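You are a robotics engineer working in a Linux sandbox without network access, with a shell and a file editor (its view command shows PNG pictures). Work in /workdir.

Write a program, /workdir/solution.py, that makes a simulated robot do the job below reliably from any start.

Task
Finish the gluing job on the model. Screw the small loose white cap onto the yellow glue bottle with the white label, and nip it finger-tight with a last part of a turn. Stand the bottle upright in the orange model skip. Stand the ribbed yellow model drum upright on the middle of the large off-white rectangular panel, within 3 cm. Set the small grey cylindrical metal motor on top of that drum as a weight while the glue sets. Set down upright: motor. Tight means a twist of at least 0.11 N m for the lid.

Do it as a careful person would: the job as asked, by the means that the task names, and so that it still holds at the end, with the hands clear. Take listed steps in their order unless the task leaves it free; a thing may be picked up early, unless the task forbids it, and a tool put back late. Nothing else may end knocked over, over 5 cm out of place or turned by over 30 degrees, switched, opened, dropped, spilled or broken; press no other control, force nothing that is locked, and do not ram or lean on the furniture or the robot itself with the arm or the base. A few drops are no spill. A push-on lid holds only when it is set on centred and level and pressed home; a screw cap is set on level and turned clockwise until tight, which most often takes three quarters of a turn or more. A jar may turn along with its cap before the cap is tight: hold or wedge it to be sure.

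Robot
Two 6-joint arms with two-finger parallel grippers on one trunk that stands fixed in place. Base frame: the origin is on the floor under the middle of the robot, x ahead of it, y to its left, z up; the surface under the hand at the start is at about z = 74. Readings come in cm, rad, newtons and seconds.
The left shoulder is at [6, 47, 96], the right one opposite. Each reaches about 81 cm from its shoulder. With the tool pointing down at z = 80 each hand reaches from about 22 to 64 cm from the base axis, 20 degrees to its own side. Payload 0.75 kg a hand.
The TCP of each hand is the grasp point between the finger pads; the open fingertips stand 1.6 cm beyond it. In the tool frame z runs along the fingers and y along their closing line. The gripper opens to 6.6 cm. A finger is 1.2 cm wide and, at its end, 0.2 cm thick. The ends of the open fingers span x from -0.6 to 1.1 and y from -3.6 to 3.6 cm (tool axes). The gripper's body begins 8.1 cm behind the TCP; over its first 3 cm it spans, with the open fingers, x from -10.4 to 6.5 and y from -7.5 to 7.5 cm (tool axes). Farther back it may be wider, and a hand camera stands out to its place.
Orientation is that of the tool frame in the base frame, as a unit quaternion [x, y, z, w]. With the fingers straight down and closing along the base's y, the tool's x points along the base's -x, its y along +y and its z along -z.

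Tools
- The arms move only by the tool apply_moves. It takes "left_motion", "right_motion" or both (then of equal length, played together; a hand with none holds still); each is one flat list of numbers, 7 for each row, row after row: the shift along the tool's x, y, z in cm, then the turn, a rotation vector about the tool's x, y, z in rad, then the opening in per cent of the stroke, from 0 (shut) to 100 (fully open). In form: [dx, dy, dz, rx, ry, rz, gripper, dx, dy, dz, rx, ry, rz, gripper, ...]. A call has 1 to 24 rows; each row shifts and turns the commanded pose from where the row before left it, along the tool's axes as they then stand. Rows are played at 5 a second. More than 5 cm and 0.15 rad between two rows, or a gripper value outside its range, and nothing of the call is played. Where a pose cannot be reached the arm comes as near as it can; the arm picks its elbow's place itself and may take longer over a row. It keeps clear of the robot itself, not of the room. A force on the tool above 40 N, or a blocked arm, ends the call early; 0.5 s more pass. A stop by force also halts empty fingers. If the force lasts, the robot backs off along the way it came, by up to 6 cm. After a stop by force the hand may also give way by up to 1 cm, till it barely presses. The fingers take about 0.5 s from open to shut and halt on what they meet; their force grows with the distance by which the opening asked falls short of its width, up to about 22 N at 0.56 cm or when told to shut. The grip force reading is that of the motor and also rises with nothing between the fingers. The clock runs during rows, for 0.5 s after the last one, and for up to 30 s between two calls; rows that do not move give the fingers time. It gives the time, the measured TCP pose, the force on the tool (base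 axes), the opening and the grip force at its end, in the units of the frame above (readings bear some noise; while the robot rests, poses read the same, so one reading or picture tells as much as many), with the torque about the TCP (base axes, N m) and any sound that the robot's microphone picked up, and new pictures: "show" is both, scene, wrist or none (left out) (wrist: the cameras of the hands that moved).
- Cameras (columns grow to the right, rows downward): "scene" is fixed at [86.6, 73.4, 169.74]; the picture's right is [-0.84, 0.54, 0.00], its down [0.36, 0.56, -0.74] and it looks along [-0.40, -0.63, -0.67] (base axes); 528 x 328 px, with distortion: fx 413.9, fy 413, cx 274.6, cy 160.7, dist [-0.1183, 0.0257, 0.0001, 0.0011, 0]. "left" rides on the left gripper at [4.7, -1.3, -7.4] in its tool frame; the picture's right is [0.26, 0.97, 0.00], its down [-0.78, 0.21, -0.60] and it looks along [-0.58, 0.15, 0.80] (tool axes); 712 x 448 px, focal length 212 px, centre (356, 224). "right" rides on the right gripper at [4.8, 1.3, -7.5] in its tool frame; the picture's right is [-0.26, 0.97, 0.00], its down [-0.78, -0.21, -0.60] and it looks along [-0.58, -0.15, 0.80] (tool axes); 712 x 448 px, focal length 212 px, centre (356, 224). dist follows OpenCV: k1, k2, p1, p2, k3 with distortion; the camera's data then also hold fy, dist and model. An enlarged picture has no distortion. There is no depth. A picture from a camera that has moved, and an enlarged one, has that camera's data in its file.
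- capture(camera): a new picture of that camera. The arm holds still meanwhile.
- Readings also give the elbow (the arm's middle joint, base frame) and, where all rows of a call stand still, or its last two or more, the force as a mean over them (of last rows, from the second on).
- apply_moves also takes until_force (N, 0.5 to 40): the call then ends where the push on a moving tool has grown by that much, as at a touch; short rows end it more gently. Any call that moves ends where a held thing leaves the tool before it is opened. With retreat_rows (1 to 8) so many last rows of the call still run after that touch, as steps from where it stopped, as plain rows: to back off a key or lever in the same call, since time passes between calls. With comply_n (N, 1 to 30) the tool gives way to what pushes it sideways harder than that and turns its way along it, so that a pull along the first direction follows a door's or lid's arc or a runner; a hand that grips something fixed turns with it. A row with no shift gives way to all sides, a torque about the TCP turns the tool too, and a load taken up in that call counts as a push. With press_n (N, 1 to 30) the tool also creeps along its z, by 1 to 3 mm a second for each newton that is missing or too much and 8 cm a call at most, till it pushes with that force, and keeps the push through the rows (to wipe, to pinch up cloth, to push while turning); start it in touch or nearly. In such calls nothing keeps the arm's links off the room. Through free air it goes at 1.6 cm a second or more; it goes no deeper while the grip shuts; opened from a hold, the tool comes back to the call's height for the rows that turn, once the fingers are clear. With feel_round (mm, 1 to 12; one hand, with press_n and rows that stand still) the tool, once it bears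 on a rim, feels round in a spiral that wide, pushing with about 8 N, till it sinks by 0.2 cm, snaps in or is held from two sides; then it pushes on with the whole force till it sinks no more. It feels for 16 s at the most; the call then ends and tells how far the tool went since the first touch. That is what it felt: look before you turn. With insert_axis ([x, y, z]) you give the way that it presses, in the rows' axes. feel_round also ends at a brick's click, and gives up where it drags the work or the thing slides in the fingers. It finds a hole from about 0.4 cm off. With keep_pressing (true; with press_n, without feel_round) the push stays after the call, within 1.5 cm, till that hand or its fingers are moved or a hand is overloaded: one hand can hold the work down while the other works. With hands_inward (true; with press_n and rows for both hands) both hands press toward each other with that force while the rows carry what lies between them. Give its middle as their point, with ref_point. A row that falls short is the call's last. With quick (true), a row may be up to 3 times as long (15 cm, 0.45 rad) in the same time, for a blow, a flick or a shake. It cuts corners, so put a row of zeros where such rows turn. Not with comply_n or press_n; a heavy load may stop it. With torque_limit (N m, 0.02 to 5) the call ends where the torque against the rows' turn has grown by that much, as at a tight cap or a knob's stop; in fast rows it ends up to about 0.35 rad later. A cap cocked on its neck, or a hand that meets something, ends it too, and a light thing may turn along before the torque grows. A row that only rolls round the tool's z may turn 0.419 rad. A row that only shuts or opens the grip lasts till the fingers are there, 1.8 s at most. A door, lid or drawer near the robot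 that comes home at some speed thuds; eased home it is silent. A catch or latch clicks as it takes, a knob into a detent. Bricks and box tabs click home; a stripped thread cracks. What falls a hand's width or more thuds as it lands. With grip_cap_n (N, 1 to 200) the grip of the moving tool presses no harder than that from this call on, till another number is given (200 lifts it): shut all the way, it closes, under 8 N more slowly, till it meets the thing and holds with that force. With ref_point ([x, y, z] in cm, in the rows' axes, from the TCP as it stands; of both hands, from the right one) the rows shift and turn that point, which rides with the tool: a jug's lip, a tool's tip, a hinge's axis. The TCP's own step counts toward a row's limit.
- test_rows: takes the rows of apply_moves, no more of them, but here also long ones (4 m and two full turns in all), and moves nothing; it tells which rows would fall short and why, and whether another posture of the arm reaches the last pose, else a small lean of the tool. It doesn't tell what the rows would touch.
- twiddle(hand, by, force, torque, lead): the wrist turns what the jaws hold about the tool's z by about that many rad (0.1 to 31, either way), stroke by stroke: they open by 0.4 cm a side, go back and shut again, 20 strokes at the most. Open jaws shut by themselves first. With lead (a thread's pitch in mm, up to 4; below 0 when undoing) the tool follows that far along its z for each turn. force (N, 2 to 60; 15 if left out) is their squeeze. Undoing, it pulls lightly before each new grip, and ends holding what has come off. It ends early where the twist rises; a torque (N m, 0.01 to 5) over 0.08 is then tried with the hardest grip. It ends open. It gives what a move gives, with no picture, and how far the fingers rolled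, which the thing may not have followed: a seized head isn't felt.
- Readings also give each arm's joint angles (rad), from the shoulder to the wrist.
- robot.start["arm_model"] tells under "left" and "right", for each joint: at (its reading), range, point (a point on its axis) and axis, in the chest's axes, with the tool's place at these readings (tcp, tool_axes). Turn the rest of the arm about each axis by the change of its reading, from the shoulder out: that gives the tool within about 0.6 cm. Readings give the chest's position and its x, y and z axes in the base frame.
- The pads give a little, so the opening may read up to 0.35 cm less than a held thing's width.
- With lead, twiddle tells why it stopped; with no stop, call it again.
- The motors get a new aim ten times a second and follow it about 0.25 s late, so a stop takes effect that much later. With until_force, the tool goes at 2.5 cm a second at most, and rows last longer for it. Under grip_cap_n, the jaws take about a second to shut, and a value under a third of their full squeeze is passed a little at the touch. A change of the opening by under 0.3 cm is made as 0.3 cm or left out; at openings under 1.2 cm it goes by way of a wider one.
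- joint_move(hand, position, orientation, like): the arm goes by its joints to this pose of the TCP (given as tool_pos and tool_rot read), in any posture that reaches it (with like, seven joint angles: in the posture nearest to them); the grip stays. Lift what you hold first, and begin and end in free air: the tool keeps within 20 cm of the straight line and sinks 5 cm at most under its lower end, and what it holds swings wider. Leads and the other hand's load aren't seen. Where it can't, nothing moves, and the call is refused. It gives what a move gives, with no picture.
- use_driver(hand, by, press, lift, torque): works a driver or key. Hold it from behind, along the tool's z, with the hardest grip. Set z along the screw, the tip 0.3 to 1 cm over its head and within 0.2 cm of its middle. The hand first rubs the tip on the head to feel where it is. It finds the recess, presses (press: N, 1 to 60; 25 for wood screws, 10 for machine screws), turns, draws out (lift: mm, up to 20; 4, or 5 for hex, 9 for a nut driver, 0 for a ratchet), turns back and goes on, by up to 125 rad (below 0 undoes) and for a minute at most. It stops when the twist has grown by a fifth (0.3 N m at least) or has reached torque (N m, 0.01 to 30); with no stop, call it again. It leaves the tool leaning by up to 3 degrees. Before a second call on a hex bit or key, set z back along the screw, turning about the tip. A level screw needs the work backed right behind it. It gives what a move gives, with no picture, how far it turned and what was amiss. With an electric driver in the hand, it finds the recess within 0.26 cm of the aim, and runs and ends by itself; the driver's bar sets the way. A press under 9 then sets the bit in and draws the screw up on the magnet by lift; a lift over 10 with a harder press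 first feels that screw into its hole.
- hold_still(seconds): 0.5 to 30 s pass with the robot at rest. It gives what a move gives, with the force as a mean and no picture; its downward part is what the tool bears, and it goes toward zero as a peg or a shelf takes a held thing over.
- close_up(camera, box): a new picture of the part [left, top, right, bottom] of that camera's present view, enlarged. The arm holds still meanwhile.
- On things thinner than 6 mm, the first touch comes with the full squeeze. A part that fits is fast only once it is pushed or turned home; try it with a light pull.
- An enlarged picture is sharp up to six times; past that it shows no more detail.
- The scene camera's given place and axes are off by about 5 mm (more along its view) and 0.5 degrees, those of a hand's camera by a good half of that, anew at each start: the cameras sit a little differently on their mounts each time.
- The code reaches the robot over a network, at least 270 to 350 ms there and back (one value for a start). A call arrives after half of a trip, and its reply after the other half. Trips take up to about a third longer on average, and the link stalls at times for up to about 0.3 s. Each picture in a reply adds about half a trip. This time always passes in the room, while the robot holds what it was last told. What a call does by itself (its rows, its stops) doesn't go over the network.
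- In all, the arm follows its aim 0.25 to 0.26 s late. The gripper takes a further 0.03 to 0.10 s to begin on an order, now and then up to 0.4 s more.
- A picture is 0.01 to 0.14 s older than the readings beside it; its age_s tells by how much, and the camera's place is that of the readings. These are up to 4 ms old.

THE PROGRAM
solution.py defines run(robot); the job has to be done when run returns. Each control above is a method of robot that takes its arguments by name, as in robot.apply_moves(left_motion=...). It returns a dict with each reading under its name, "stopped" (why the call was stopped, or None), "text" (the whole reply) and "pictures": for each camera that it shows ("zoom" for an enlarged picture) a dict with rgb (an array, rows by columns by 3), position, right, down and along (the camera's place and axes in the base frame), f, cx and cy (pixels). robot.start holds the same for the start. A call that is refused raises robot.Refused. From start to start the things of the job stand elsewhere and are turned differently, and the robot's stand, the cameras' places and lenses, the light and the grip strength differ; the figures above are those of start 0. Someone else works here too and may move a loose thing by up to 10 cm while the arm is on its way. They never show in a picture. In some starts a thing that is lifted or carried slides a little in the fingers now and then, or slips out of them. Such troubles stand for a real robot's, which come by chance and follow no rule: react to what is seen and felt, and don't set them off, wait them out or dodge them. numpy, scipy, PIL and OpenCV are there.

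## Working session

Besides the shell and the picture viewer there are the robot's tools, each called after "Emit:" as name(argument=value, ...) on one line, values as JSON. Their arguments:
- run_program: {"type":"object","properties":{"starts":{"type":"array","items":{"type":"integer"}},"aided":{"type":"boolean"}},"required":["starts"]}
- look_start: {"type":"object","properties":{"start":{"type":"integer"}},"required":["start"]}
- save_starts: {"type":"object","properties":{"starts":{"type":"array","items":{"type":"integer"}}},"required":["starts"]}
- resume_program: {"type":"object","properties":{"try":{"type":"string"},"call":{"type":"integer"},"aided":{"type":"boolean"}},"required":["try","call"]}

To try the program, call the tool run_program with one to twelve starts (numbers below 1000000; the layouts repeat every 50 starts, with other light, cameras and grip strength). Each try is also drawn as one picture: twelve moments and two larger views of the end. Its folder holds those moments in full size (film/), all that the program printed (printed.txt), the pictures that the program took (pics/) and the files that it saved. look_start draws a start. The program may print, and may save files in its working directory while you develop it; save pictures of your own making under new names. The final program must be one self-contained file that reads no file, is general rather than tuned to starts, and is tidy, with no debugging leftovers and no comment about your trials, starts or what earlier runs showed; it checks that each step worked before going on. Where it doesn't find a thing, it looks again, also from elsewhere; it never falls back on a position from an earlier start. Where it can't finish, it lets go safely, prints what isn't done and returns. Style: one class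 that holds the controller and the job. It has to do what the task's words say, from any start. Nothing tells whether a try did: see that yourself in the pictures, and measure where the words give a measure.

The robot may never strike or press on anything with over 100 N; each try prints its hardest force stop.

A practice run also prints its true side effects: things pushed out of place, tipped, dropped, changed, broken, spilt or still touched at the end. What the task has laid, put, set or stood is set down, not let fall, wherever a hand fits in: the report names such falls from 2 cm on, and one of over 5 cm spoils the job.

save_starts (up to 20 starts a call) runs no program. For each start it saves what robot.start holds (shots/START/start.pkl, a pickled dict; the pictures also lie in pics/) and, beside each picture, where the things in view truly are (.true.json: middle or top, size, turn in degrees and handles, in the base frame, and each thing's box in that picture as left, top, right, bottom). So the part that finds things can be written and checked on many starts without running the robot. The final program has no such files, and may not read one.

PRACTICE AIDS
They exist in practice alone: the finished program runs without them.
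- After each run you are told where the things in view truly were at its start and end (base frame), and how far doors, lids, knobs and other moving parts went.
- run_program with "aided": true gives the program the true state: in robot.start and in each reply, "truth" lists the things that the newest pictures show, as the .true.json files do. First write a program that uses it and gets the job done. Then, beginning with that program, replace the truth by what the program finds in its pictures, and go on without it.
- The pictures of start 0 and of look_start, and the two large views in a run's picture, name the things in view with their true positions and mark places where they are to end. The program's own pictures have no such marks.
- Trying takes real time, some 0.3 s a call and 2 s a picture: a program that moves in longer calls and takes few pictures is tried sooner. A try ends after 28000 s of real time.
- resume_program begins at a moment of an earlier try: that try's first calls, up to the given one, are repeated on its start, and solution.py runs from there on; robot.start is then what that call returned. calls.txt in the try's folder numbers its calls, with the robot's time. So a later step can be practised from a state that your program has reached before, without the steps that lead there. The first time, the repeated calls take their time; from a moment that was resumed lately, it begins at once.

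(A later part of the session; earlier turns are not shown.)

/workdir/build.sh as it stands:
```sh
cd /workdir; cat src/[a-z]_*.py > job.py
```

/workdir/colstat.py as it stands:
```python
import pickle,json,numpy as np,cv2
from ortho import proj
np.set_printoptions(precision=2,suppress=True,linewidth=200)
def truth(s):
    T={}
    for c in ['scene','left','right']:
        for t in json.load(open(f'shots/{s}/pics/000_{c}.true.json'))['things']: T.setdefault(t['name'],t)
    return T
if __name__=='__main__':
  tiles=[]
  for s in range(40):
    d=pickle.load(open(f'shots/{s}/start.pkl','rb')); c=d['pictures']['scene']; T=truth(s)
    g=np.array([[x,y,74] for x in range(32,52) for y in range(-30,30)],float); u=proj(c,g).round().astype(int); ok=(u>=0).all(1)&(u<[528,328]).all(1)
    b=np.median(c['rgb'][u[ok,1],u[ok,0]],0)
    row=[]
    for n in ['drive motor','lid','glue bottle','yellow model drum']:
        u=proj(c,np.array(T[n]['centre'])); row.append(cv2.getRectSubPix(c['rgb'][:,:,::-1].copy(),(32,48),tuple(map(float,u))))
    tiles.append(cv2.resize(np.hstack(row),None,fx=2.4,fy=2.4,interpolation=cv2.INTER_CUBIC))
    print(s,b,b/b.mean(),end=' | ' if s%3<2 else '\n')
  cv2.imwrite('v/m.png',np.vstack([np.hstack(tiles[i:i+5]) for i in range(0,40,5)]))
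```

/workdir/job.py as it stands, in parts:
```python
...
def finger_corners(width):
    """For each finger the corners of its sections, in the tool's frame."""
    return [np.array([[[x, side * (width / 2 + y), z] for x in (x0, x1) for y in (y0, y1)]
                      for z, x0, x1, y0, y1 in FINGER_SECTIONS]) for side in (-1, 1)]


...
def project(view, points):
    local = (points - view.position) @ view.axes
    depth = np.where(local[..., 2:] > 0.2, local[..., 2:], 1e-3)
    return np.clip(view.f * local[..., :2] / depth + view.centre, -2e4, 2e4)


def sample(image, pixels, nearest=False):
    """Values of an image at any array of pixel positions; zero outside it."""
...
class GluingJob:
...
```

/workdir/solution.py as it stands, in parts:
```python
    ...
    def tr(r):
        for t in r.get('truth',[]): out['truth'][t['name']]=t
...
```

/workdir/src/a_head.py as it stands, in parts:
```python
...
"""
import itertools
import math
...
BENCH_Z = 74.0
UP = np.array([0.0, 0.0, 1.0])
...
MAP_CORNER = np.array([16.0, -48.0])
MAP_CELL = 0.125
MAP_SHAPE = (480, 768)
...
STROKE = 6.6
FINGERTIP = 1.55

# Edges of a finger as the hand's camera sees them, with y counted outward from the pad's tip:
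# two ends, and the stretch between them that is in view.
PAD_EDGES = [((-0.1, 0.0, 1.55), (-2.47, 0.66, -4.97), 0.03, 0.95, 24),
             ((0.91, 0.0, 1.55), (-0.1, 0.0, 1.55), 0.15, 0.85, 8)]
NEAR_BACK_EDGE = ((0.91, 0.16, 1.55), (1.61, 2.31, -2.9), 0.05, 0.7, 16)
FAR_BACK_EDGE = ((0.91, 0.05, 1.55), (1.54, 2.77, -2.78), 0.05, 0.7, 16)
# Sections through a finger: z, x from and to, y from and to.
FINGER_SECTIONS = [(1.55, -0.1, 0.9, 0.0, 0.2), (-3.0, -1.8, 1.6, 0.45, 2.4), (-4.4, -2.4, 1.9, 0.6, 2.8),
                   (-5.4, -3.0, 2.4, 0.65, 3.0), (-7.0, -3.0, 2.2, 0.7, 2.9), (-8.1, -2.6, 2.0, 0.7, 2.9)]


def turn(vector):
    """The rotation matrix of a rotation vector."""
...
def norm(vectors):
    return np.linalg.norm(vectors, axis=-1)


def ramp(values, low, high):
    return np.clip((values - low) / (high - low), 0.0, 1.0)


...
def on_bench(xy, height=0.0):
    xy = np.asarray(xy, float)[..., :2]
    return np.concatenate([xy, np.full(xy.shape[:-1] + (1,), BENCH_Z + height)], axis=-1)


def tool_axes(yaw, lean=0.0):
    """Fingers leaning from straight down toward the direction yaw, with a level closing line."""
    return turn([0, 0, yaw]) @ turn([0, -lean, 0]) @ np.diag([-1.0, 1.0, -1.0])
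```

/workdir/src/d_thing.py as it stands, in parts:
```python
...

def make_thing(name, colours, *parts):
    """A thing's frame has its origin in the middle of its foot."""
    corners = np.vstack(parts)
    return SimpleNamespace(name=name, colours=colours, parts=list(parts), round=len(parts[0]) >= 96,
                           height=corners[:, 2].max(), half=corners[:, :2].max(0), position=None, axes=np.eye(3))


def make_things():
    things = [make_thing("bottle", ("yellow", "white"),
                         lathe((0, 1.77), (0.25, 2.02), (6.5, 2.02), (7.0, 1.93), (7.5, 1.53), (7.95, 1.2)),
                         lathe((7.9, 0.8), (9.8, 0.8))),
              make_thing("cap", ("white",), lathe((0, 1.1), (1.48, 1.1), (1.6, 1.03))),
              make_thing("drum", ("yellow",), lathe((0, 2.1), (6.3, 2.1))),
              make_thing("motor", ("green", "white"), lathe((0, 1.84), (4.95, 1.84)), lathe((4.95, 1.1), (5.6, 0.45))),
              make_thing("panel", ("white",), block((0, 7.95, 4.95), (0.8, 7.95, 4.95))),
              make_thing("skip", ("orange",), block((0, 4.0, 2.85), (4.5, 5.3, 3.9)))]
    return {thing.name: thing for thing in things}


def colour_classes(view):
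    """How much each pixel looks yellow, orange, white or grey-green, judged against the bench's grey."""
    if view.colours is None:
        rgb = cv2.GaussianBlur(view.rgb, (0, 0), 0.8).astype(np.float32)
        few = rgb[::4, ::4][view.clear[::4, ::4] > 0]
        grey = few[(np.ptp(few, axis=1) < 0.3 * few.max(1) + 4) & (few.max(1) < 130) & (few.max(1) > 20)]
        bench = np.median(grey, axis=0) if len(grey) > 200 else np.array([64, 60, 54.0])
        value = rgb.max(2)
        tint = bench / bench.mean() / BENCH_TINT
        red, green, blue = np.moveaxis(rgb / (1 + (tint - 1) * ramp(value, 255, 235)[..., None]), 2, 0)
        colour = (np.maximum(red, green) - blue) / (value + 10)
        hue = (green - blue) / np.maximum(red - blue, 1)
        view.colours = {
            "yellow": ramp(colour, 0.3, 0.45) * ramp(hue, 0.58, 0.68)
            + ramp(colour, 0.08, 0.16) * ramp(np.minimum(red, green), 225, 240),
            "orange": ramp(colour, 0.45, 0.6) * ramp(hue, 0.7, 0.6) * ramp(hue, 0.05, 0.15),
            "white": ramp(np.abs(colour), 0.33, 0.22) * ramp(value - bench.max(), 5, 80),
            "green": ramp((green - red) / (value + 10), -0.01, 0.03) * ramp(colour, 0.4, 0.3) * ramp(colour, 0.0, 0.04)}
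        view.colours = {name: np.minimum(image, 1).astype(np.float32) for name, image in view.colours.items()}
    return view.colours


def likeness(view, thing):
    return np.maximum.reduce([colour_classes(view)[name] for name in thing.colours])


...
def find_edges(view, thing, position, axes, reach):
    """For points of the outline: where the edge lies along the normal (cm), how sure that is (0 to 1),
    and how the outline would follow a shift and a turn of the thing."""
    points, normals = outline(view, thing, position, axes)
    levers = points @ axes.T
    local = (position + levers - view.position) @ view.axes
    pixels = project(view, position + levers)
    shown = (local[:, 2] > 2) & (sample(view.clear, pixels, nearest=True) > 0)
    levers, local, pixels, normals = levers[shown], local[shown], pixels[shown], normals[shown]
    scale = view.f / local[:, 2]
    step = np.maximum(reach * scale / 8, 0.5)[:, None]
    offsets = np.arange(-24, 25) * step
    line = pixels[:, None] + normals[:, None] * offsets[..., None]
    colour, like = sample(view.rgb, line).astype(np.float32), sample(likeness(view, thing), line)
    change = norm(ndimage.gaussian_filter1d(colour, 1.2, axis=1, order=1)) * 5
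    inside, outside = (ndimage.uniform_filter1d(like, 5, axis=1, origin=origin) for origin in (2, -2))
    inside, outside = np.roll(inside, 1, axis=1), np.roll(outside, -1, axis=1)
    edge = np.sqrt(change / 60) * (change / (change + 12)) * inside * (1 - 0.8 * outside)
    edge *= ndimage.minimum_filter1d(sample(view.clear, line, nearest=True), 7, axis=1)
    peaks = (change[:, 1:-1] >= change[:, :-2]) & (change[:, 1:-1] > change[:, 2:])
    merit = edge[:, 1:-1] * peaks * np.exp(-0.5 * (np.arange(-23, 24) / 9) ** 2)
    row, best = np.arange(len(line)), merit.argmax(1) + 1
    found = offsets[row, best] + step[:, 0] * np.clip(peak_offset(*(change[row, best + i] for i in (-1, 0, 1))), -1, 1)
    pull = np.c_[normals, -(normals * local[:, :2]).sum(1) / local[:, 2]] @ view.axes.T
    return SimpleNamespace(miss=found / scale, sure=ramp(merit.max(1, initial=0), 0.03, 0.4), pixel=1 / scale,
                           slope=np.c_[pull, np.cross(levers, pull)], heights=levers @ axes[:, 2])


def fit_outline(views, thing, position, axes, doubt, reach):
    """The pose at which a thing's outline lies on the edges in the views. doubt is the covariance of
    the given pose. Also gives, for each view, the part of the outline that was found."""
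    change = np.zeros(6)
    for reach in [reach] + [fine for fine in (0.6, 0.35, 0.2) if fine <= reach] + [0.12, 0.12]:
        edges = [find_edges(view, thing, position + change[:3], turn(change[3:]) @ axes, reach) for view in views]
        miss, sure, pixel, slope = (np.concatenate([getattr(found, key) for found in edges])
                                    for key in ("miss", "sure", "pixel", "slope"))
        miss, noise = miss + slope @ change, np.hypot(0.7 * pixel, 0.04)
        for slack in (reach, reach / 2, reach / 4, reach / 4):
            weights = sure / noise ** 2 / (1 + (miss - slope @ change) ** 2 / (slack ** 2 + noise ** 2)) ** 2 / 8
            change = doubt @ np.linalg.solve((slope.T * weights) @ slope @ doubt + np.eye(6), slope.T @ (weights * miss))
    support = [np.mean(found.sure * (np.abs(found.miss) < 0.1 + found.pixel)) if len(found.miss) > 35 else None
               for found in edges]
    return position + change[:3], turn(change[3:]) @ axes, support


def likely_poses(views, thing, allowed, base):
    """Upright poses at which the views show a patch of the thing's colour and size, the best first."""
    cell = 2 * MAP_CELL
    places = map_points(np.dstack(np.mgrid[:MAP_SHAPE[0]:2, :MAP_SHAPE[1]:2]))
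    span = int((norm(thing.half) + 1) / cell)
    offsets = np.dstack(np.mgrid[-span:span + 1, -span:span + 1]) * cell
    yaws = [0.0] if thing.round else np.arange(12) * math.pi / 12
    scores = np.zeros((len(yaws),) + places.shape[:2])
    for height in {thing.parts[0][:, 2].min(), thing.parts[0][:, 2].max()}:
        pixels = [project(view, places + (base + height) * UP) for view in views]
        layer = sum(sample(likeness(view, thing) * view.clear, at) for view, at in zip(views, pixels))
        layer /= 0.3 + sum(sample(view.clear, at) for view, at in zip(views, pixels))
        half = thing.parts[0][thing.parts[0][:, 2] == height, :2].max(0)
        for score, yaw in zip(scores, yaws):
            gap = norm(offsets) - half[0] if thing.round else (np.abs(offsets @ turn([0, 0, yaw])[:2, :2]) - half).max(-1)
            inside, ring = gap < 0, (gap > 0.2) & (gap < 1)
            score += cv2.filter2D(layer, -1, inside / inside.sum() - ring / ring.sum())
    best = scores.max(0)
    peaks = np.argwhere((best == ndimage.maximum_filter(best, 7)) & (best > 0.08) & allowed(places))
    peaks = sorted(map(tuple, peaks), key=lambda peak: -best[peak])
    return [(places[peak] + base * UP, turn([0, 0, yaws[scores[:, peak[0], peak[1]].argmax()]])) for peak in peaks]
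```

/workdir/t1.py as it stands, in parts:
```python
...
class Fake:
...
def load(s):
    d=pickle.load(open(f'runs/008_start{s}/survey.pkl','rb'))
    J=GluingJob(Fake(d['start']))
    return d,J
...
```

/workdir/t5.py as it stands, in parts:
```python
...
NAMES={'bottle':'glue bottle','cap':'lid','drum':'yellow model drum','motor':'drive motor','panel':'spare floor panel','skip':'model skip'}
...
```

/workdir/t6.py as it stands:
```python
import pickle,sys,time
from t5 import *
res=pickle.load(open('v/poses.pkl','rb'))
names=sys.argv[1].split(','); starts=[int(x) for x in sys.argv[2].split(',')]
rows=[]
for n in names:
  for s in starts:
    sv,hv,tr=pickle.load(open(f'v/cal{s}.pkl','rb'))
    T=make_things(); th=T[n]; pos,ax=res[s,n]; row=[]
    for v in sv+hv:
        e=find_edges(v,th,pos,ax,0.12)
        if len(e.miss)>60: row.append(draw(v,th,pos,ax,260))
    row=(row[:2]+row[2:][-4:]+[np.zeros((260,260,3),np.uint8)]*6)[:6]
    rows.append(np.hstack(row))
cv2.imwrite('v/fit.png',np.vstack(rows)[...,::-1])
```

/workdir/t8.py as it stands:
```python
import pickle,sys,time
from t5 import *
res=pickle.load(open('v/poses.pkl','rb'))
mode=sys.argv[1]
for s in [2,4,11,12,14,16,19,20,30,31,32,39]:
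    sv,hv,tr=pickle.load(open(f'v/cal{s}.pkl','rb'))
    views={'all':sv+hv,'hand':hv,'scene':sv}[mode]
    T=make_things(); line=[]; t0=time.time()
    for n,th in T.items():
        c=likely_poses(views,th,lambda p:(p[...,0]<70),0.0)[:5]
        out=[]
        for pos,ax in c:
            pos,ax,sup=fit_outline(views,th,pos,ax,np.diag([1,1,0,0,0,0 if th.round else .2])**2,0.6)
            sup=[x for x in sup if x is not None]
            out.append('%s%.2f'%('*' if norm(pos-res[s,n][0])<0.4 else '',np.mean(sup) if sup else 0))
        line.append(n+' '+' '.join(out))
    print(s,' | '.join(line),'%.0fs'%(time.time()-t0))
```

```bash
cd /workdir && cat > src/e_plan.py <<'E'


# ---------------------------------------------------------------------------------------------
# Grasps and free room

def hand_bodies(width):
    """The convex bodies of a hand, each as eight corners in the tool's frame."""
    fingers = [finger[section:section + 2].reshape(-1, 3) for finger in finger_corners(width)
               for section in range(len(finger) - 1)]
    return fingers + [np.array(list(itertools.product(*zip(low, high)))) for low, high in HAND_BOXES]


@functools.lru_cache(maxsize=16)
def hand_points(width):
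    """Points all over the surface of a hand, in the tool's frame."""
    points = []
    for corners in hand_bodies(width):
        counts = [int(norm(corners[step] - corners[0]) / 1.8) + 2 for step in (4, 2, 1)]
        parts = np.array(list(itertools.product(*(np.linspace(0, 1, count) for count in counts))))
        parts = parts[(parts % 1 == 0).any(1)][:, None]
        points.append(np.where(list(itertools.product((0, 1), repeat=3)), parts, 1 - parts).prod(2) @ corners)
    return np.vstack(points)


def cells_of(points):
    cells = np.rint((points[..., :2] - MAP_CORNER) / MAP_CELL).astype(int)
    return np.clip(cells[..., 0], 0, MAP_SHAPE[0] - 1), np.clip(cells[..., 1], 0, MAP_SHAPE[1] - 1)


def disc(radius):
    return cv2.getStructuringElement(cv2.MORPH_ELLIPSE, (2 * int(radius / MAP_CELL) + 1,) * 2)


def height_maps(bodies):
    """How high the convex bodies stand over each cell of the map, widened by each of the MARGINS."""
    maps = [np.full(MAP_SHAPE, BENCH_Z, np.float32) for _ in MARGINS]
    for corners in sorted(bodies, key=lambda corners: corners[:, 2].max()):
        hull = cv2.convexHull(np.rint((corners[:, 1::-1] - MAP_CORNER[::-1]) / MAP_CELL).astype(np.int32))
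        for heights, margin in zip(maps, MARGINS):
            cv2.fillConvexPoly(heights, hull, float(corners[:, 2].max()))
            cv2.polylines(heights, [hull], True, float(corners[:, 2].max()), int(2 * margin / MAP_CELL))
    return maps


def headroom(points, heights):
    """The least height of a set of points over a height map."""
    return (points[..., 2] - heights[cells_of(points)]).min(-1)


def bearing(arm, point):
    return math.atan2(*(point - arm.shoulder)[1::-1])


def strain(arm, position, axes):
    """How awkward a pose is for an arm: infinite where it is out of reach or twists the forearm."""
    wrist = position - WRIST_LENGTH * axes[:, 2] - arm.shoulder - arm.error[6:9]
    length = norm(wrist)
    if not 24 < length < ARM_LENGTH - 1.8:
        return math.inf
    slope = math.asin(wrist[2] / length) - math.acos(length / ARM_LENGTH)
    outward = np.r_[wrist[:2], 0] / norm(wrist[:2])
    bend = axes[:, 2] @ (math.cos(slope) * UP - math.sin(slope) * outward)
    twist = math.atan2(abs(axes[:, 2] @ np.cross(UP, outward)), abs(bend) + 0.03)
    return math.inf if twist > 0.9 else 0.5 * twist + ramp(length, 55, 59) + 0.5 * ramp(abs(bend), 0.25, 0.1)


def grasp_pose(grasp, foot):
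    """The tool's pose for a grasp of an upright thing. swing turns it away from the arm's own direction."""
    axes = tool_axes(bearing(grasp.arm, foot) + grasp.swing, grasp.lean)
    lowest = ((np.array([0.9, 0, FINGERTIP]) - PAD_POINT) @ axes.T)[2]
    return foot + max(grasp.height, 0.3 - lowest) * UP - axes @ PAD_POINT, axes


def grasp_cost(grasp, foot, ground):
    position, axes = grasp_pose(grasp, foot)
    cost = strain(grasp.arm, position, axes) + 0.4 * abs(grasp.swing)
    if cost < math.inf:
        points = position + hand_points(grasp.width) @ axes.T
        cost += sum(fine for heights, fine in zip(ground, (math.inf, 1.5, 0.4)) if headroom(points, heights) < 0.1)
    return cost


def best_grasp(arm, thing, lean, foot, ground, height=None):
    """The best way for an arm to hold a thing at this place with this lean; its cost may be infinite."""
    grasps = [SimpleNamespace(arm=arm, lean=lean, swing=swing, height=height or thing.grip_height,
                              width=min(STROKE, 2 * thing.half[0] + 2.4)) for swing in SWINGS]
    for grasp in grasps:
        grasp.cost = grasp_cost(grasp, foot, ground)
    return min(grasps, key=lambda grasp: grasp.cost)
E
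python3 - <<'E'
s=open('/workdir/src/a_head.py').read()
s=s.replace('import itertools','import functools\nimport itertools')
s=s.replace('''FINGERTIP = 1.55
''','''FINGERTIP = 1.55
ARM_LENGTH = 60.6
WRIST_LENGTH = 20.0

# The point of the pads, in the tool's frame, that is put on a thing's axis, and the rest of the hand.
PAD_POINT = np.array([0.3, 0.0, 0.8])
HAND_BOXES = [((-3.5, -7.8, -11.8), (3.1, 7.8, -7.8)), ((-10.7, -2.6, -13.8), (-3.2, 2.6, -8.7)),
              ((2.8, -2.9, -11.0), (6.8, 2.9, -7.2)), ((-3.6, -3.6, -25.0), (3.6, 3.6, -11.5))]
LEANS = np.radians([0, 10, 20, 28, 35, 42])
SWINGS = np.radians(np.arange(-90, 91, 15))
MARGINS = (0.6, 1.4, 2.4)
''')
open('/workdir/src/a_head.py','w').write(s)
s=open('/workdir/src/d_thing.py').read()
s=s.replace('def make_thing(name, colours, *parts):','def make_thing(name, colours, grip_height, *parts):')
s=s.replace('''name=name, colours=colours, parts=list(parts), round=len(parts[0]) >= 96,
                           height=corners[:, 2].max(), half=corners[:, :2].max(0), position=None, axes=np.eye(3))''','''name=name, colours=colours, grip_height=grip_height, parts=list(parts),
                           round=grip_height is not None, height=corners[:, 2].max(), half=corners[:, :2].max(0),
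                           position=None, axes=np.eye(3))''')
s=s.replace('("yellow", "white"),','("yellow", "white"), 5.4,').replace('"cap", ("white",),','"cap", ("white",), 1.0,').replace('("yellow",),','("yellow",), 4.3,').replace('("green", "white"),','("green", "white"), 3.6,').replace('"panel", ("white",),','"panel", ("white",), None,').replace('("orange",),','("orange",), None,')
open('/workdir/src/d_thing.py','w').write(s)
E
sh build.sh; cat > t9.py <<'E'
# feasibility statistics from the true layouts
import pickle,sys,time
from t5 import *
from colstat import truth
def bodies(T,without=()):
    return [th.position+p@th.axes.T for n,th in T.items() if n not in without for p in th.parts]
def carry(J,T,n,goal,arms=None):
    th=T[n]; g=height_maps(bodies(T,[n])); best=(math.inf,None)
    for a in arms or J.arms:
        for l in LEANS:
            p=best_grasp(a,th,l,th.position,g)
            if p.cost==math.inf: continue
            q=best_grasp(a,th,l,goal,g) if goal is not None else p
            c=p.cost+q.cost+3*l
            if c<best[0]: best=(c,'%s l%d s%d/%d c%.1f'%(a.name[0],np.degrees(l).round(),np.degrees(p.swing).round(),np.degrees(q.swing).round(),c))
    return best[1]
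for s in range(40):
    d=pickle.load(open(f'shots/{s}/start.pkl','rb')); J=GluingJob(Fake(d)); tr=truth(s); T=make_things()
    for n,th in T.items():
        t=tr[NAMES[n]]; th.position=on_bench(t['centre']); th.axes=turn([0,0,np.radians(t['yaw'])])
    b=T['bottle']; g=height_maps(bodies(T,['bottle','cap'])); site=[]
    for cap,hold in (J.arms,J.arms[::-1]):
        sc=strain(cap,b.position+13*UP,tool_axes(0))
        h=best_grasp(hold,b,np.radians(76),b.position,g,height=6.1)
        if sc+h.cost<math.inf: site.append('%s s%d c%.1f'%(cap.name[0],np.degrees(h.swing).round(),sc+h.cost))
    out=[str(s),str(b.position[:2]),'site',str(site),'| cap',str(carry(J,T,'cap',None)),'| bot',str(carry(J,T,'bottle',T['skip'].position+.7*UP))]
    del T['cap']; b.position=T['skip'].position+.7*UP
    out+=['| drum',str(carry(J,T,'drum',T['panel'].position+.8*UP))]
    T['drum'].position=T['panel'].position+.8*UP
    out+=['| motor',str(carry(J,T,'motor',T['panel'].position+7.1*UP))]
    print(' '.join(out))
E
time python3 t9.py
```

```text
0 [37.6 -4.4] site [] | cap l l20 s0/0 c1.3 | bot r l10 s0/0 c0.7 | drum l l42 s0/0 c2.7 | motor l l0 s0/0 c0.0
1 [40.7 -6.3] site ['r s0 c0.0'] | cap l l20 s0/0 c1.3 | bot r l10 s-15/0 c0.8 | drum l l28 s0/0 c2.1 | motor l l28 s0/0 c2.3
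2 [ 42.5 -12.6] site ['r s0 c0.4'] | cap l l10 s0/0 c0.8 | bot r l0 s0/0 c0.0 | drum l l20 s0/0 c1.0 | motor l l0 s0/0 c0.0
3 [ 39.7 -16.7] site ['r s0 c0.0'] | cap l l20 s0/0 c1.3 | bot r l0 s0/0 c0.0 | drum None | motor l l0 s0/0 c0.0
4 [44.5 -6.7] site ['r s0 c0.5'] | cap l l10 s0/0 c0.7 | bot r l20 s0/0 c1.0 | drum r l42 s0/0 c2.2 | motor l l0 s0/0 c0.0
5 [ 47.2 -13.7] site ['r s0 c0.0'] | cap l l35 s0/0 c1.8 | bot r l10 s0/0 c0.5 | drum None | motor l l10 s0/0 c0.5
6 [47.5 -5.7] site [] | cap l l28 s0/0 c1.5 | bot r l10 s0/0 c0.8 | drum l l20 s0/0 c1.4 | motor l l28 s0/0 c2.1
7 [ 43.2 -12.4] site ['r s-15 c0.8'] | cap l l35 s0/0 c1.8 | bot r l10 s0/0 c0.5 | drum l l42 s0/0 c2.2 | motor l l0 s0/0 c0.0
8 [44.9 -1.9] site [] | cap l l20 s0/0 c1.4 | bot r l28 s0/0 c1.8 | drum None | motor l l10 s0/0 c0.8
9 [44.1  3.3] site [] | cap l l20 s-60/-60 c3.4 | bot r l20 s0/0 c1.4 | drum l l20 s0/0 c1.5 | motor l l0 s0/0 c0.0
10 [43.3 -2.4] site [] | cap r l42 s60/60 c8.2 | bot r l10 s0/0 c0.5 | drum r l35 s-75/0 c3.1 | motor r l42 s0/0 c2.4
11 [ 46.8 -15.1] site [] | cap r l20 s0/0 c3.5 | bot r l10 s0/0 c0.7 | drum l l20 s0/0 c2.0 | motor l l20 s0/0 c1.0
12 [47.6 -3.4] site [] | cap l l28 s-15/-15 c2.7 | bot r l20 s0/0 c1.0 | drum l l10 s30/0 c1.5 | motor l l20 s0/0 c1.2
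13 [48.7 -8.6] site ['r s0 c2.8'] | cap l l28 s0/0 c2.9 | bot r l20 s0/0 c1.4 | drum None | motor l l10 s0/0 c0.8
14 [ 52.9 -19.4] site [] | cap r l28 s0/0 c2.6 | bot r l20 s0/0 c1.0 | drum r l42 s0/0 c2.9 | motor l l28 s0/0 c1.5
15 [51.  -7.8] site [] | cap l l20 s0/0 c2.2 | bot r l28 s-15/0 c2.0 | drum l l28 s0/0 c2.2 | motor l l28 s0/0 c1.8
16 [48.1  1.8] site [] | cap l l20 s-45/-45 c2.0 | bot r l28 s0/0 c1.5 | drum l l35 s0/0 c2.3 | motor l l10 s0/0 c0.9
17 [45.9 -2.5] site [] | cap r l35 s45/45 c8.2 | bot r l20 s0/0 c1.0 | drum r l42 s0/0 c2.8 | motor l l28 s0/0 c1.9
18 [ 48.2 -18.9] site [] | cap l l20 s0/0 c1.2 | bot r l10 s0/0 c0.7 | drum r l35 s0/0 c2.5 | motor r l35 s0/0 c2.5
19 [41.1 -1.5] site ['r s0 c0.9'] | cap l l10 s0/0 c0.7 | bot r l10 s0/0 c0.5 | drum l l10 s0/0 c0.7 | motor l l0 s0/0 c0.0
20 [ 31. -14.] site [] | cap r l10 s0/0 c0.5 | bot r l0 s0/0 c0.0 | drum r l20 s0/0 c1.5 | motor l l10 s0/0 c0.5
21 [38.6  6.2] site ['l s0 c0.0'] | cap r l28 s45/45 c3.0 | bot r l20 s0/0 c1.2 | drum r l42 s-90/0 c4.1 | motor l l20 s0/0 c1.0
22 [46.9 -5.3] site [] | cap l l20 s-15/-15 c1.7 | bot r l10 s0/0 c0.8 | drum l l42 s0/0 c2.2 | motor l l20 s0/0 c1.2
23 [40.7  3.4] site ['l s0 c0.9'] | cap l l20 s0/0 c1.4 | bot r l28 s0/0 c1.8 | drum None | motor l l0 s0/0 c0.0
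24 [ 30.6 -12.8] site [] | cap l l10 s0/0 c0.8 | bot r l0 s0/0 c0.0 | drum None | motor l l10 s0/0 c0.5
25 [47.5 -4.1] site [] | cap l l35 s-15/-15 c2.4 | bot r l20 s0/0 c1.4 | drum l l28 s0/0 c1.9 | motor l l0 s0/0 c0.3
26 [45.8 -9.2] site ['r s0 c0.6'] | cap l l42 s0/0 c2.6 | bot r l20 s0/0 c1.0 | drum None | motor l l0 s0/0 c0.0
27 [49.6 -7.3] site [] | cap l l35 s0/0 c1.8 | bot r l20 s0/0 c1.4 | drum r l42 s0/0 c3.4 | motor l l35 s0/0 c2.1
28 [ 46.9 -16.3] site [] | cap l l28 s-30/-30 c2.3 | bot r l10 s30/0 c1.0 | drum None | motor l l28 s0/0 c1.7
29 [ 45.3 -10.8] site [] | cap l l20 s0/0 c1.3 | bot r l10 s0/0 c0.7 | drum l l20 s0/0 c1.9 | motor l l10 s0/0 c0.6
30 [ 51.  -10.4] site [] | cap l l35 s0/0 c1.8 | bot r l20 s0/0 c1.4 | drum l l28 s0/0 c2.3 | motor l l0 s0/0 c0.0
31 [35.8  4. ] site ['l s0 c1.9'] | cap l l0 s15/15 c1.2 | bot r l10 s0/0 c0.7 | drum l l20 s0/0 c1.7 | motor l l10 s0/0 c0.5
32 [44.2 -7.8] site ['r s-15 c1.0'] | cap l l20 s0/0 c1.3 | bot r l10 s0/0 c0.7 | drum l l20 s0/0 c1.6 | motor l l0 s0/0 c0.0
33 [47.6 -3. ] site [] | cap l l10 s0/0 c0.7 | bot r l20 s0/0 c1.0 | drum l l42 s0/0 c2.8 | motor l l0 s0/0 c0.0
34 [51.7 -5.1] site [] | cap l l20 s0/0 c1.4 | bot r l28 s0/0 c1.8 | drum None | motor l l10 s0/0 c0.5
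35 [40.6 -7.8] site [] | cap l l35 s0/0 c1.8 | bot r l20 s-30/0 c1.8 | drum r l35 s0/0 c2.3 | motor l l10 s0/0 c0.6
36 [ 43.  -11.4] site ['r s0 c0.4'] | cap l l10 s0/0 c0.8 | bot r l0 s0/0 c0.0 | drum l l0 s0/0 c0.0 | motor l l10 s0/0 c0.8
37 [36.5 -3.3] site ['r s0 c0.0'] | cap l l0 s-30/-30 c0.6 | bot r l10 s0/0 c0.5 | drum r l42 s0/0 c2.3 | motor l l0 s0/0 c0.0
38 [47.9 -9.3] site [] | cap l l20 s0/0 c1.3 | bot r l10 s0/0 c0.7 | drum l l10 s0/0 c0.6 | motor l l28 s0/0 c1.5
39 [41.5 -6.7] site ['r s0 c0.0'] | cap l l20 s0/0 c1.3 | bot r l10 s0/0 c0.7 | drum r l42 s0/0 c3.0 | motor l l20 s0/0 c1.0
real	0m7.634s
user	0m7.417s
sys	0m0.140s
```

```bash
cd /workdir && python3 - <<'E'
s=open('src/d_thing.py').read()
s=s.replace('''    for height in {thing.parts[0][:, 2].min(), thing.parts[0][:, 2].max()}:
''','''    body = thing.parts[0]
    wide = body[body[:, 0] > 0.95 * thing.half[0], 2]
    for height in (wide.min(), wide.max()):
''')
s=s.replace('''        half = thing.parts[0][thing.parts[0][:, 2] == height, :2].max(0)
        for score, yaw in zip(scores, yaws):
            gap = norm(offsets) - half[0] if thing.round else (np.abs(offsets @ turn([0, 0, yaw])[:2, :2]) - half).max(-1)
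            inside, ring = gap < 0, (gap > 0.2) & (gap < 1)
            score += cv2.filter2D(layer, -1, inside / inside.sum() - ring / ring.sum())
''','''        for score, yaw in zip(scores, yaws):
            gap = (np.abs(offsets @ turn([0, 0, yaw])[:2, :2]) - thing.half).max(-1)
            gap = norm(offsets) - thing.half[0] if thing.round else gap
            inside, ring = gap < 0, (gap > 0.2) & (gap < 1)
            np.minimum(score, cv2.filter2D(layer, -1, inside / inside.sum() - ring / ring.sum()), out=score)
''')
s=s.replace("scores = np.zeros((len(yaws),)","scores = np.ones((len(yaws),)").replace("(best > 0.08)","(best > 0.04)")
s=s.replace('''    return SimpleNamespace(miss=found / scale,''','''    middle = project(view, position + axes[:, 2] * thing.height / 2)
    within = np.vstack([middle + (pixels - middle) * part for part in (0.3, 0.6, 0.85)])
    fill = sample(likeness(view, thing) * view.clear, within).sum() / (sample(view.clear, within).sum() + 1)
    return SimpleNamespace(fill=fill, miss=found / scale,''')
s=s.replace('''    support = [np.mean(found.sure * (np.abs(found.miss) < 0.1 + found.pixel)) if len(found.miss) > 35 else None
               for found in edges]''','''    support = [np.mean(found.sure * (np.abs(found.miss) < 0.1 + found.pixel)) * ramp(found.fill, 0.1, 0.7)
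               if len(found.miss) > 35 else None for found in edges]''')
s=s.replace('"skip", ("orange",)','"skip", ("orange",)').replace("ramp(hue, 0.7, 0.6) * ramp(hue, 0.05, 0.15)","ramp(hue, 0.7, 0.6)")
s=s.replace('''    return np.maximum.reduce([colour_classes(view)[name] for name in thing.colours])''','''    classes = colour_classes(view)
    if thing.colours not in classes:
        classes[thing.colours] = np.maximum.reduce([classes[name] for name in thing.colours])
    return classes[thing.colours]''')
open('src/d_thing.py','w').write(s)
E
sh build.sh; python3 t8.py all; python3 t8.py hand
```

```text
2 bottle 0.69 *0.99 0.29 0.32 0.12 | cap *0.83 0.26 0.46 0.60 0.37 | drum *0.99 0.17 0.13 0.12 0.20 | motor *0.62 0.29 0.27 0.24 0.37 | panel *0.69 0.19 0.47 0.35 0.49 | skip *0.79 0.38 0.41 0.19 0.00 5s
4 bottle 0.73 *0.99 0.26 0.26 0.17 | cap *0.97 0.36 0.36 0.31 0.39 | drum *0.98 0.19 0.13 0.22 0.03 | motor *0.89 0.04 0.49 0.27 0.17 | panel *0.87 0.30 0.40 0.30 0.30 | skip *0.74 0.31 0.04 0.06 0.00 5s
11 bottle 0.66 *1.00 0.24 0.13 0.20 | cap *0.98 0.47 0.41 0.42 0.32 | drum *0.99 0.21 0.18 0.24 0.14 | motor *0.92 0.24 0.23 0.21 0.04 | panel *0.99 0.18 0.42 0.34 0.01 | skip *0.74 0.11 0.01 0.01 0.01 4s
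12 bottle 0.74 *0.96 0.21 0.18 0.15 | cap *0.83 0.36 0.36 0.29 0.32 | drum *0.99 0.17 0.10 0.25 0.19 | motor *0.78 0.10 0.27 0.23 0.13 | panel *0.85 0.18 0.47 0.28 0.21 | skip *0.77 0.00 0.05 0.01 0.11 4s
14 bottle *0.98 0.71 0.16 0.11 0.22 | cap *0.88 0.42 0.43 0.29 0.25 | drum *0.98 0.28 0.27 0.16 0.07 | motor *0.85 0.40 0.30 0.18 0.19 | panel 0.27 *0.90 0.43 0.23 0.18 | skip *0.56 0.02 0.01 0.05 0.05 5s
16 bottle *0.99 0.68 0.32 0.12 0.13 | cap 0.46 0.38 0.46 0.47 0.32 | drum *0.82 0.08 0.08 0.07 0.16 | motor *0.90 0.35 0.32 0.29 0.32 | panel *0.92 0.45 0.27 0.47 0.16 | skip *0.65 0.08 0.05 0.03 0.06 6s
19 bottle *0.98 0.19 0.32 0.17 0.16 | cap *0.96 0.39 0.36 0.34 0.36 | drum *0.50 0.20 0.19 0.19 0.15 | motor *0.75 0.20 0.20 0.41 0.14 | panel *0.79 0.43 0.27 0.48 0.24 | skip *0.77 0.15 0.22 0.02 0.08 6s
20 bottle *0.96 0.61 0.39 0.27 0.27 | cap *0.95 0.36 0.40 0.36 0.41 | drum *0.99 0.12 0.10 0.08 0.07 | motor *0.77 0.39 0.41 0.32 0.27 | panel *0.90 0.51 0.41 0.03 0.39 | skip *0.74 0.00 0.01 0.00 0.00 5s
30 bottle 0.63 *0.97 0.23 0.11 0.04 | cap *0.71 0.37 0.35 0.33 0.34 | drum *0.97 0.23 0.24 0.09 0.09 | motor *0.77 0.07 0.27 0.17 0.23 | panel *0.74 0.44 0.42 0.35 0.09 | skip *0.77 0.22 0.04 0.02 0.02 6s
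31 bottle 0.67 *1.00 0.35 0.27 0.27 | cap *0.95 0.26 0.43 0.35 0.42 | drum *0.97 0.27 0.04 0.16 0.09 | motor *0.86 0.29 0.24 0.28 0.22 | panel *0.97 0.41 0.12 0.20 0.04 | skip *0.66 0.25 0.01 0.01 0.01 6s
32 bottle *0.99 0.68 0.44 0.22 0.16 | cap *0.97 0.43 0.29 0.36 0.37 | drum *0.98 0.16 0.14 0.19 0.35 | motor *0.94 0.35 0.28 0.20 0.50 | panel *0.99 0.53 0.38 0.40 0.51 | skip *0.70 0.01 0.00 0.01 0.04 6s
39 bottle 0.65 *0.97 0.34 0.21 0.33 | cap *0.82 0.33 0.32 0.28 0.49 | drum *0.96 0.17 0.08 0.13 0.10 | motor *0.66 0.19 0.18 0.31 0.13 | panel *0.82 0.25 0.38 0.00 0.00 | skip *0.69 0.37 0.31 0.04 0.04 5s
2 bottle *0.98 0.69 0.38 0.13 0.34 | cap *0.97 0.42 0.41 0.41 0.34 | drum *0.99 0.19 0.18 0.25 0.18 | motor *0.89 0.38 0.42 0.44 0.31 | panel *0.91 0.18 0.29 0.61 0.49 | skip *0.82 0.35 0.36 0.01 0.01 3s
4 bottle 0.85 *0.99 0.25 0.39 0.30 | cap *0.97 0.51 0.48 0.47 0.38 | drum *0.99 0.22 0.24 0.18 0.23 | motor *0.99 0.45 0.37 0.28 0.31 | panel *0.99 0.42 0.35 0.45 0.41 | skip *0.80 0.04 0.06 0.00 0.05 3s
11 bottle 0.74 *0.99 0.29 0.20 0.18 | cap *0.97 0.26 0.45 0.40 0.42 | drum *0.99 0.20 0.18 0.25 0.18 | motor *0.96 0.28 0.43 0.31 0.24 | panel *1.00 0.29 0.32 0.37 0.04 | skip *0.75 0.11 0.12 0.19 0.09 5s
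12 bottle 0.69 *0.91 0.17 0.23 0.22 | cap *0.90 0.52 0.42 0.40 0.40 | drum *1.00 0.24 0.05 0.20 0.10 | motor *0.90 0.29 0.36 0.22 0.18 | panel *1.00 0.30 0.40 0.40 0.18 | skip *0.71 0.00 0.05 0.01 0.11 8s
14 bottle *0.97 0.91 0.35 0.24 0.33 | cap *0.94 0.47 0.38 0.44 0.41 | drum *0.99 0.27 0.23 0.15 0.14 | motor *0.92 0.19 0.34 0.31 0.21 | panel *0.99 0.26 0.42 0.31 0.09 | skip 0.69 0.02 0.02 0.02 0.00 7s
16 bottle 0.71 *0.96 0.47 0.22 0.17 | cap *0.87 0.48 0.47 0.42 0.34 | drum *0.99 0.20 0.22 0.20 0.21 | motor *0.87 0.32 0.31 0.47 0.28 | panel *0.94 0.19 0.41 0.48 0.16 | skip *0.79 0.02 0.02 0.02 0.06 7s
19 bottle *0.99 0.73 0.40 0.24 0.22 | cap *1.00 0.48 0.34 0.43 0.45 | drum *1.00 0.08 0.15 0.20 0.19 | motor *1.00 0.29 0.23 0.17 0.24 | panel *0.95 0.48 0.53 0.36 0.08 | skip *0.82 0.36 0.33 0.03 0.03 6s
20 bottle *0.99 0.72 0.45 0.32 0.35 | cap *0.97 0.36 0.44 0.39 0.40 | drum *0.99 0.45 0.16 0.15 0.18 | motor *0.92 0.40 0.37 0.50 0.23 | panel *1.00 0.51 0.44 0.39 0.03 | skip *0.74 0.00 0.01 0.00 0.00 3s
30 bottle 0.74 *0.97 0.38 0.34 0.37 | cap *0.93 0.46 0.50 0.46 0.40 | drum *0.96 0.17 0.20 0.11 0.01 | motor *0.91 0.27 0.30 0.16 0.31 | panel *0.77 0.35 0.43 0.26 0.40 | skip *0.73 0.07 0.05 0.02 0.01 4s
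31 bottle *1.00 0.73 0.42 0.24 0.25 | cap *0.95 0.32 0.41 0.45 0.44 | drum *0.99 0.10 0.21 0.20 0.47 | motor *0.95 0.35 0.31 0.40 0.32 | panel *0.90 0.44 0.40 0.45 0.14 | skip *0.72 0.02 0.03 0.06 0.00 7s
32 bottle *0.99 0.68 0.45 0.15 0.25 | cap *0.96 0.40 0.42 0.29 0.45 | drum *0.99 0.28 0.17 0.21 0.20 | motor *0.86 0.31 0.43 0.23 0.44 | panel *0.97 0.37 0.39 0.36 0.41 | skip *0.74 0.01 0.00 0.00 0.01 5s
39 bottle *0.96 0.38 0.77 0.43 0.17 | cap *0.91 0.39 0.40 0.44 0.43 | drum *0.98 0.19 0.15 0.15 0.19 | motor *0.90 0.28 0.42 0.19 0.23 | panel *0.91 0.25 0.40 0.36 0.00 | skip *0.70 0.04 0.04 0.03 0.08 5s
```

```bash
cd /workdir && python3 - <<'E'
s=open('src/d_thing.py').read()
a=s.index("    within = np.vstack"); b=s.index("    return SimpleNamespace(fill=fill")
s=s[:a]+'''    core, halo = middle + (pixels - middle) * 0.6, pixels + normals * (0.5 * scale[:, None] + 1)
    fill = np.subtract(*(sample(likeness(view, thing) * view.clear, at).sum() / (sample(view.clear, at).sum() + 1)
                         for at in (core, halo)))
'''+s[b:]
s=s.replace("ramp(found.fill, 0.1, 0.7)","ramp(found.fill, 0.0, 0.45)")
open('src/d_thing.py','w').write(s)
E
sh build.sh; python3 t8.py all; python3 t6.py skip 14,16,31,20
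```

```text
2 bottle 0.69 *0.99 0.27 0.36 0.13 | cap *0.83 0.32 0.46 0.60 0.36 | drum *0.99 0.22 0.08 0.10 0.12 | motor *0.71 0.27 0.19 0.20 0.35 | panel *0.69 0.19 0.43 0.34 0.47 | skip *0.79 0.37 0.41 0.15 0.01 8s
4 bottle 0.73 *0.99 0.28 0.01 0.11 | cap *0.97 0.36 0.32 0.27 0.39 | drum *0.98 0.17 0.09 0.28 0.03 | motor *0.89 0.04 0.49 0.23 0.10 | panel *0.87 0.32 0.36 0.25 0.28 | skip *0.74 0.30 0.12 0.08 0.02 8s
11 bottle 0.66 *1.00 0.25 0.17 0.12 | cap *0.98 0.47 0.40 0.42 0.33 | drum *0.99 0.13 0.12 0.23 0.11 | motor *0.92 0.21 0.16 0.14 0.07 | panel *0.99 0.18 0.41 0.32 0.01 | skip *0.74 0.09 0.01 0.01 0.03 10s
12 bottle 0.74 *0.96 0.17 0.13 0.13 | cap *0.84 0.35 0.34 0.28 0.30 | drum *0.99 0.13 0.10 0.19 0.10 | motor *0.78 0.15 0.26 0.13 0.07 | panel *0.85 0.16 0.44 0.28 0.19 | skip *0.77 0.00 0.05 0.04 0.11 7s
14 bottle *0.98 0.71 0.14 0.09 0.17 | cap *0.81 0.42 0.37 0.28 0.16 | drum *0.98 0.34 0.35 0.16 0.05 | motor *0.85 0.39 0.27 0.12 0.14 | panel 0.27 *0.79 0.36 0.13 0.20 | skip *0.56 0.06 0.00 0.08 0.08 8s
16 bottle *0.99 0.68 0.33 0.08 0.11 | cap 0.46 0.33 0.46 0.46 0.30 | drum *0.90 0.09 0.09 0.12 0.13 | motor *0.90 0.35 0.29 0.27 0.36 | panel *0.73 0.43 0.27 0.47 0.20 | skip *0.66 0.10 0.07 0.03 0.06 8s
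19 bottle *0.98 0.18 0.32 0.12 0.11 | cap *0.96 0.37 0.36 0.33 0.34 | drum *0.50 0.27 0.16 0.16 0.09 | motor *0.79 0.24 0.17 0.40 0.12 | panel *0.79 0.44 0.26 0.48 0.20 | skip *0.77 0.16 0.22 0.06 0.06 7s
20 bottle *0.96 0.61 0.40 0.25 0.24 | cap *0.95 0.37 0.40 0.32 0.40 | drum *0.99 0.16 0.07 0.07 0.07 | motor *0.77 0.36 0.38 0.32 0.19 | panel *0.90 0.51 0.42 0.02 0.35 | skip *0.74 0.01 0.03 0.00 0.00 7s
30 bottle 0.63 *0.97 0.24 0.10 0.02 | cap *0.73 0.35 0.35 0.33 0.26 | drum *0.97 0.24 0.25 0.07 0.09 | motor *0.79 0.00 0.09 0.12 0.14 | panel *0.74 0.44 0.37 0.33 0.08 | skip *0.77 0.20 0.03 0.01 0.01 6s
31 bottle 0.67 *1.00 0.33 0.26 0.18 | cap *0.95 0.28 0.40 0.35 0.42 | drum *0.97 0.28 0.01 0.09 0.06 | motor *0.86 0.23 0.19 0.18 0.18 | panel *0.97 0.41 0.15 0.19 0.02 | skip *0.66 0.25 0.02 0.01 0.02 7s
32 bottle *0.99 0.68 0.44 0.24 0.12 | cap *0.97 0.42 0.28 0.35 0.36 | drum *0.98 0.10 0.10 0.17 0.40 | motor *0.94 0.39 0.26 0.17 0.50 | panel *0.99 0.53 0.36 0.37 0.52 | skip *0.70 0.03 0.01 0.02 0.08 8s
39 bottle 0.65 *0.97 0.35 0.24 0.33 | cap *0.82 0.30 0.31 0.28 0.54 | drum *0.96 0.21 0.07 0.12 0.08 | motor *0.68 0.12 0.18 0.30 0.09 | panel *0.82 0.21 0.38 0.01 0.01 | skip *0.69 0.37 0.31 0.03 0.08 7s
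```

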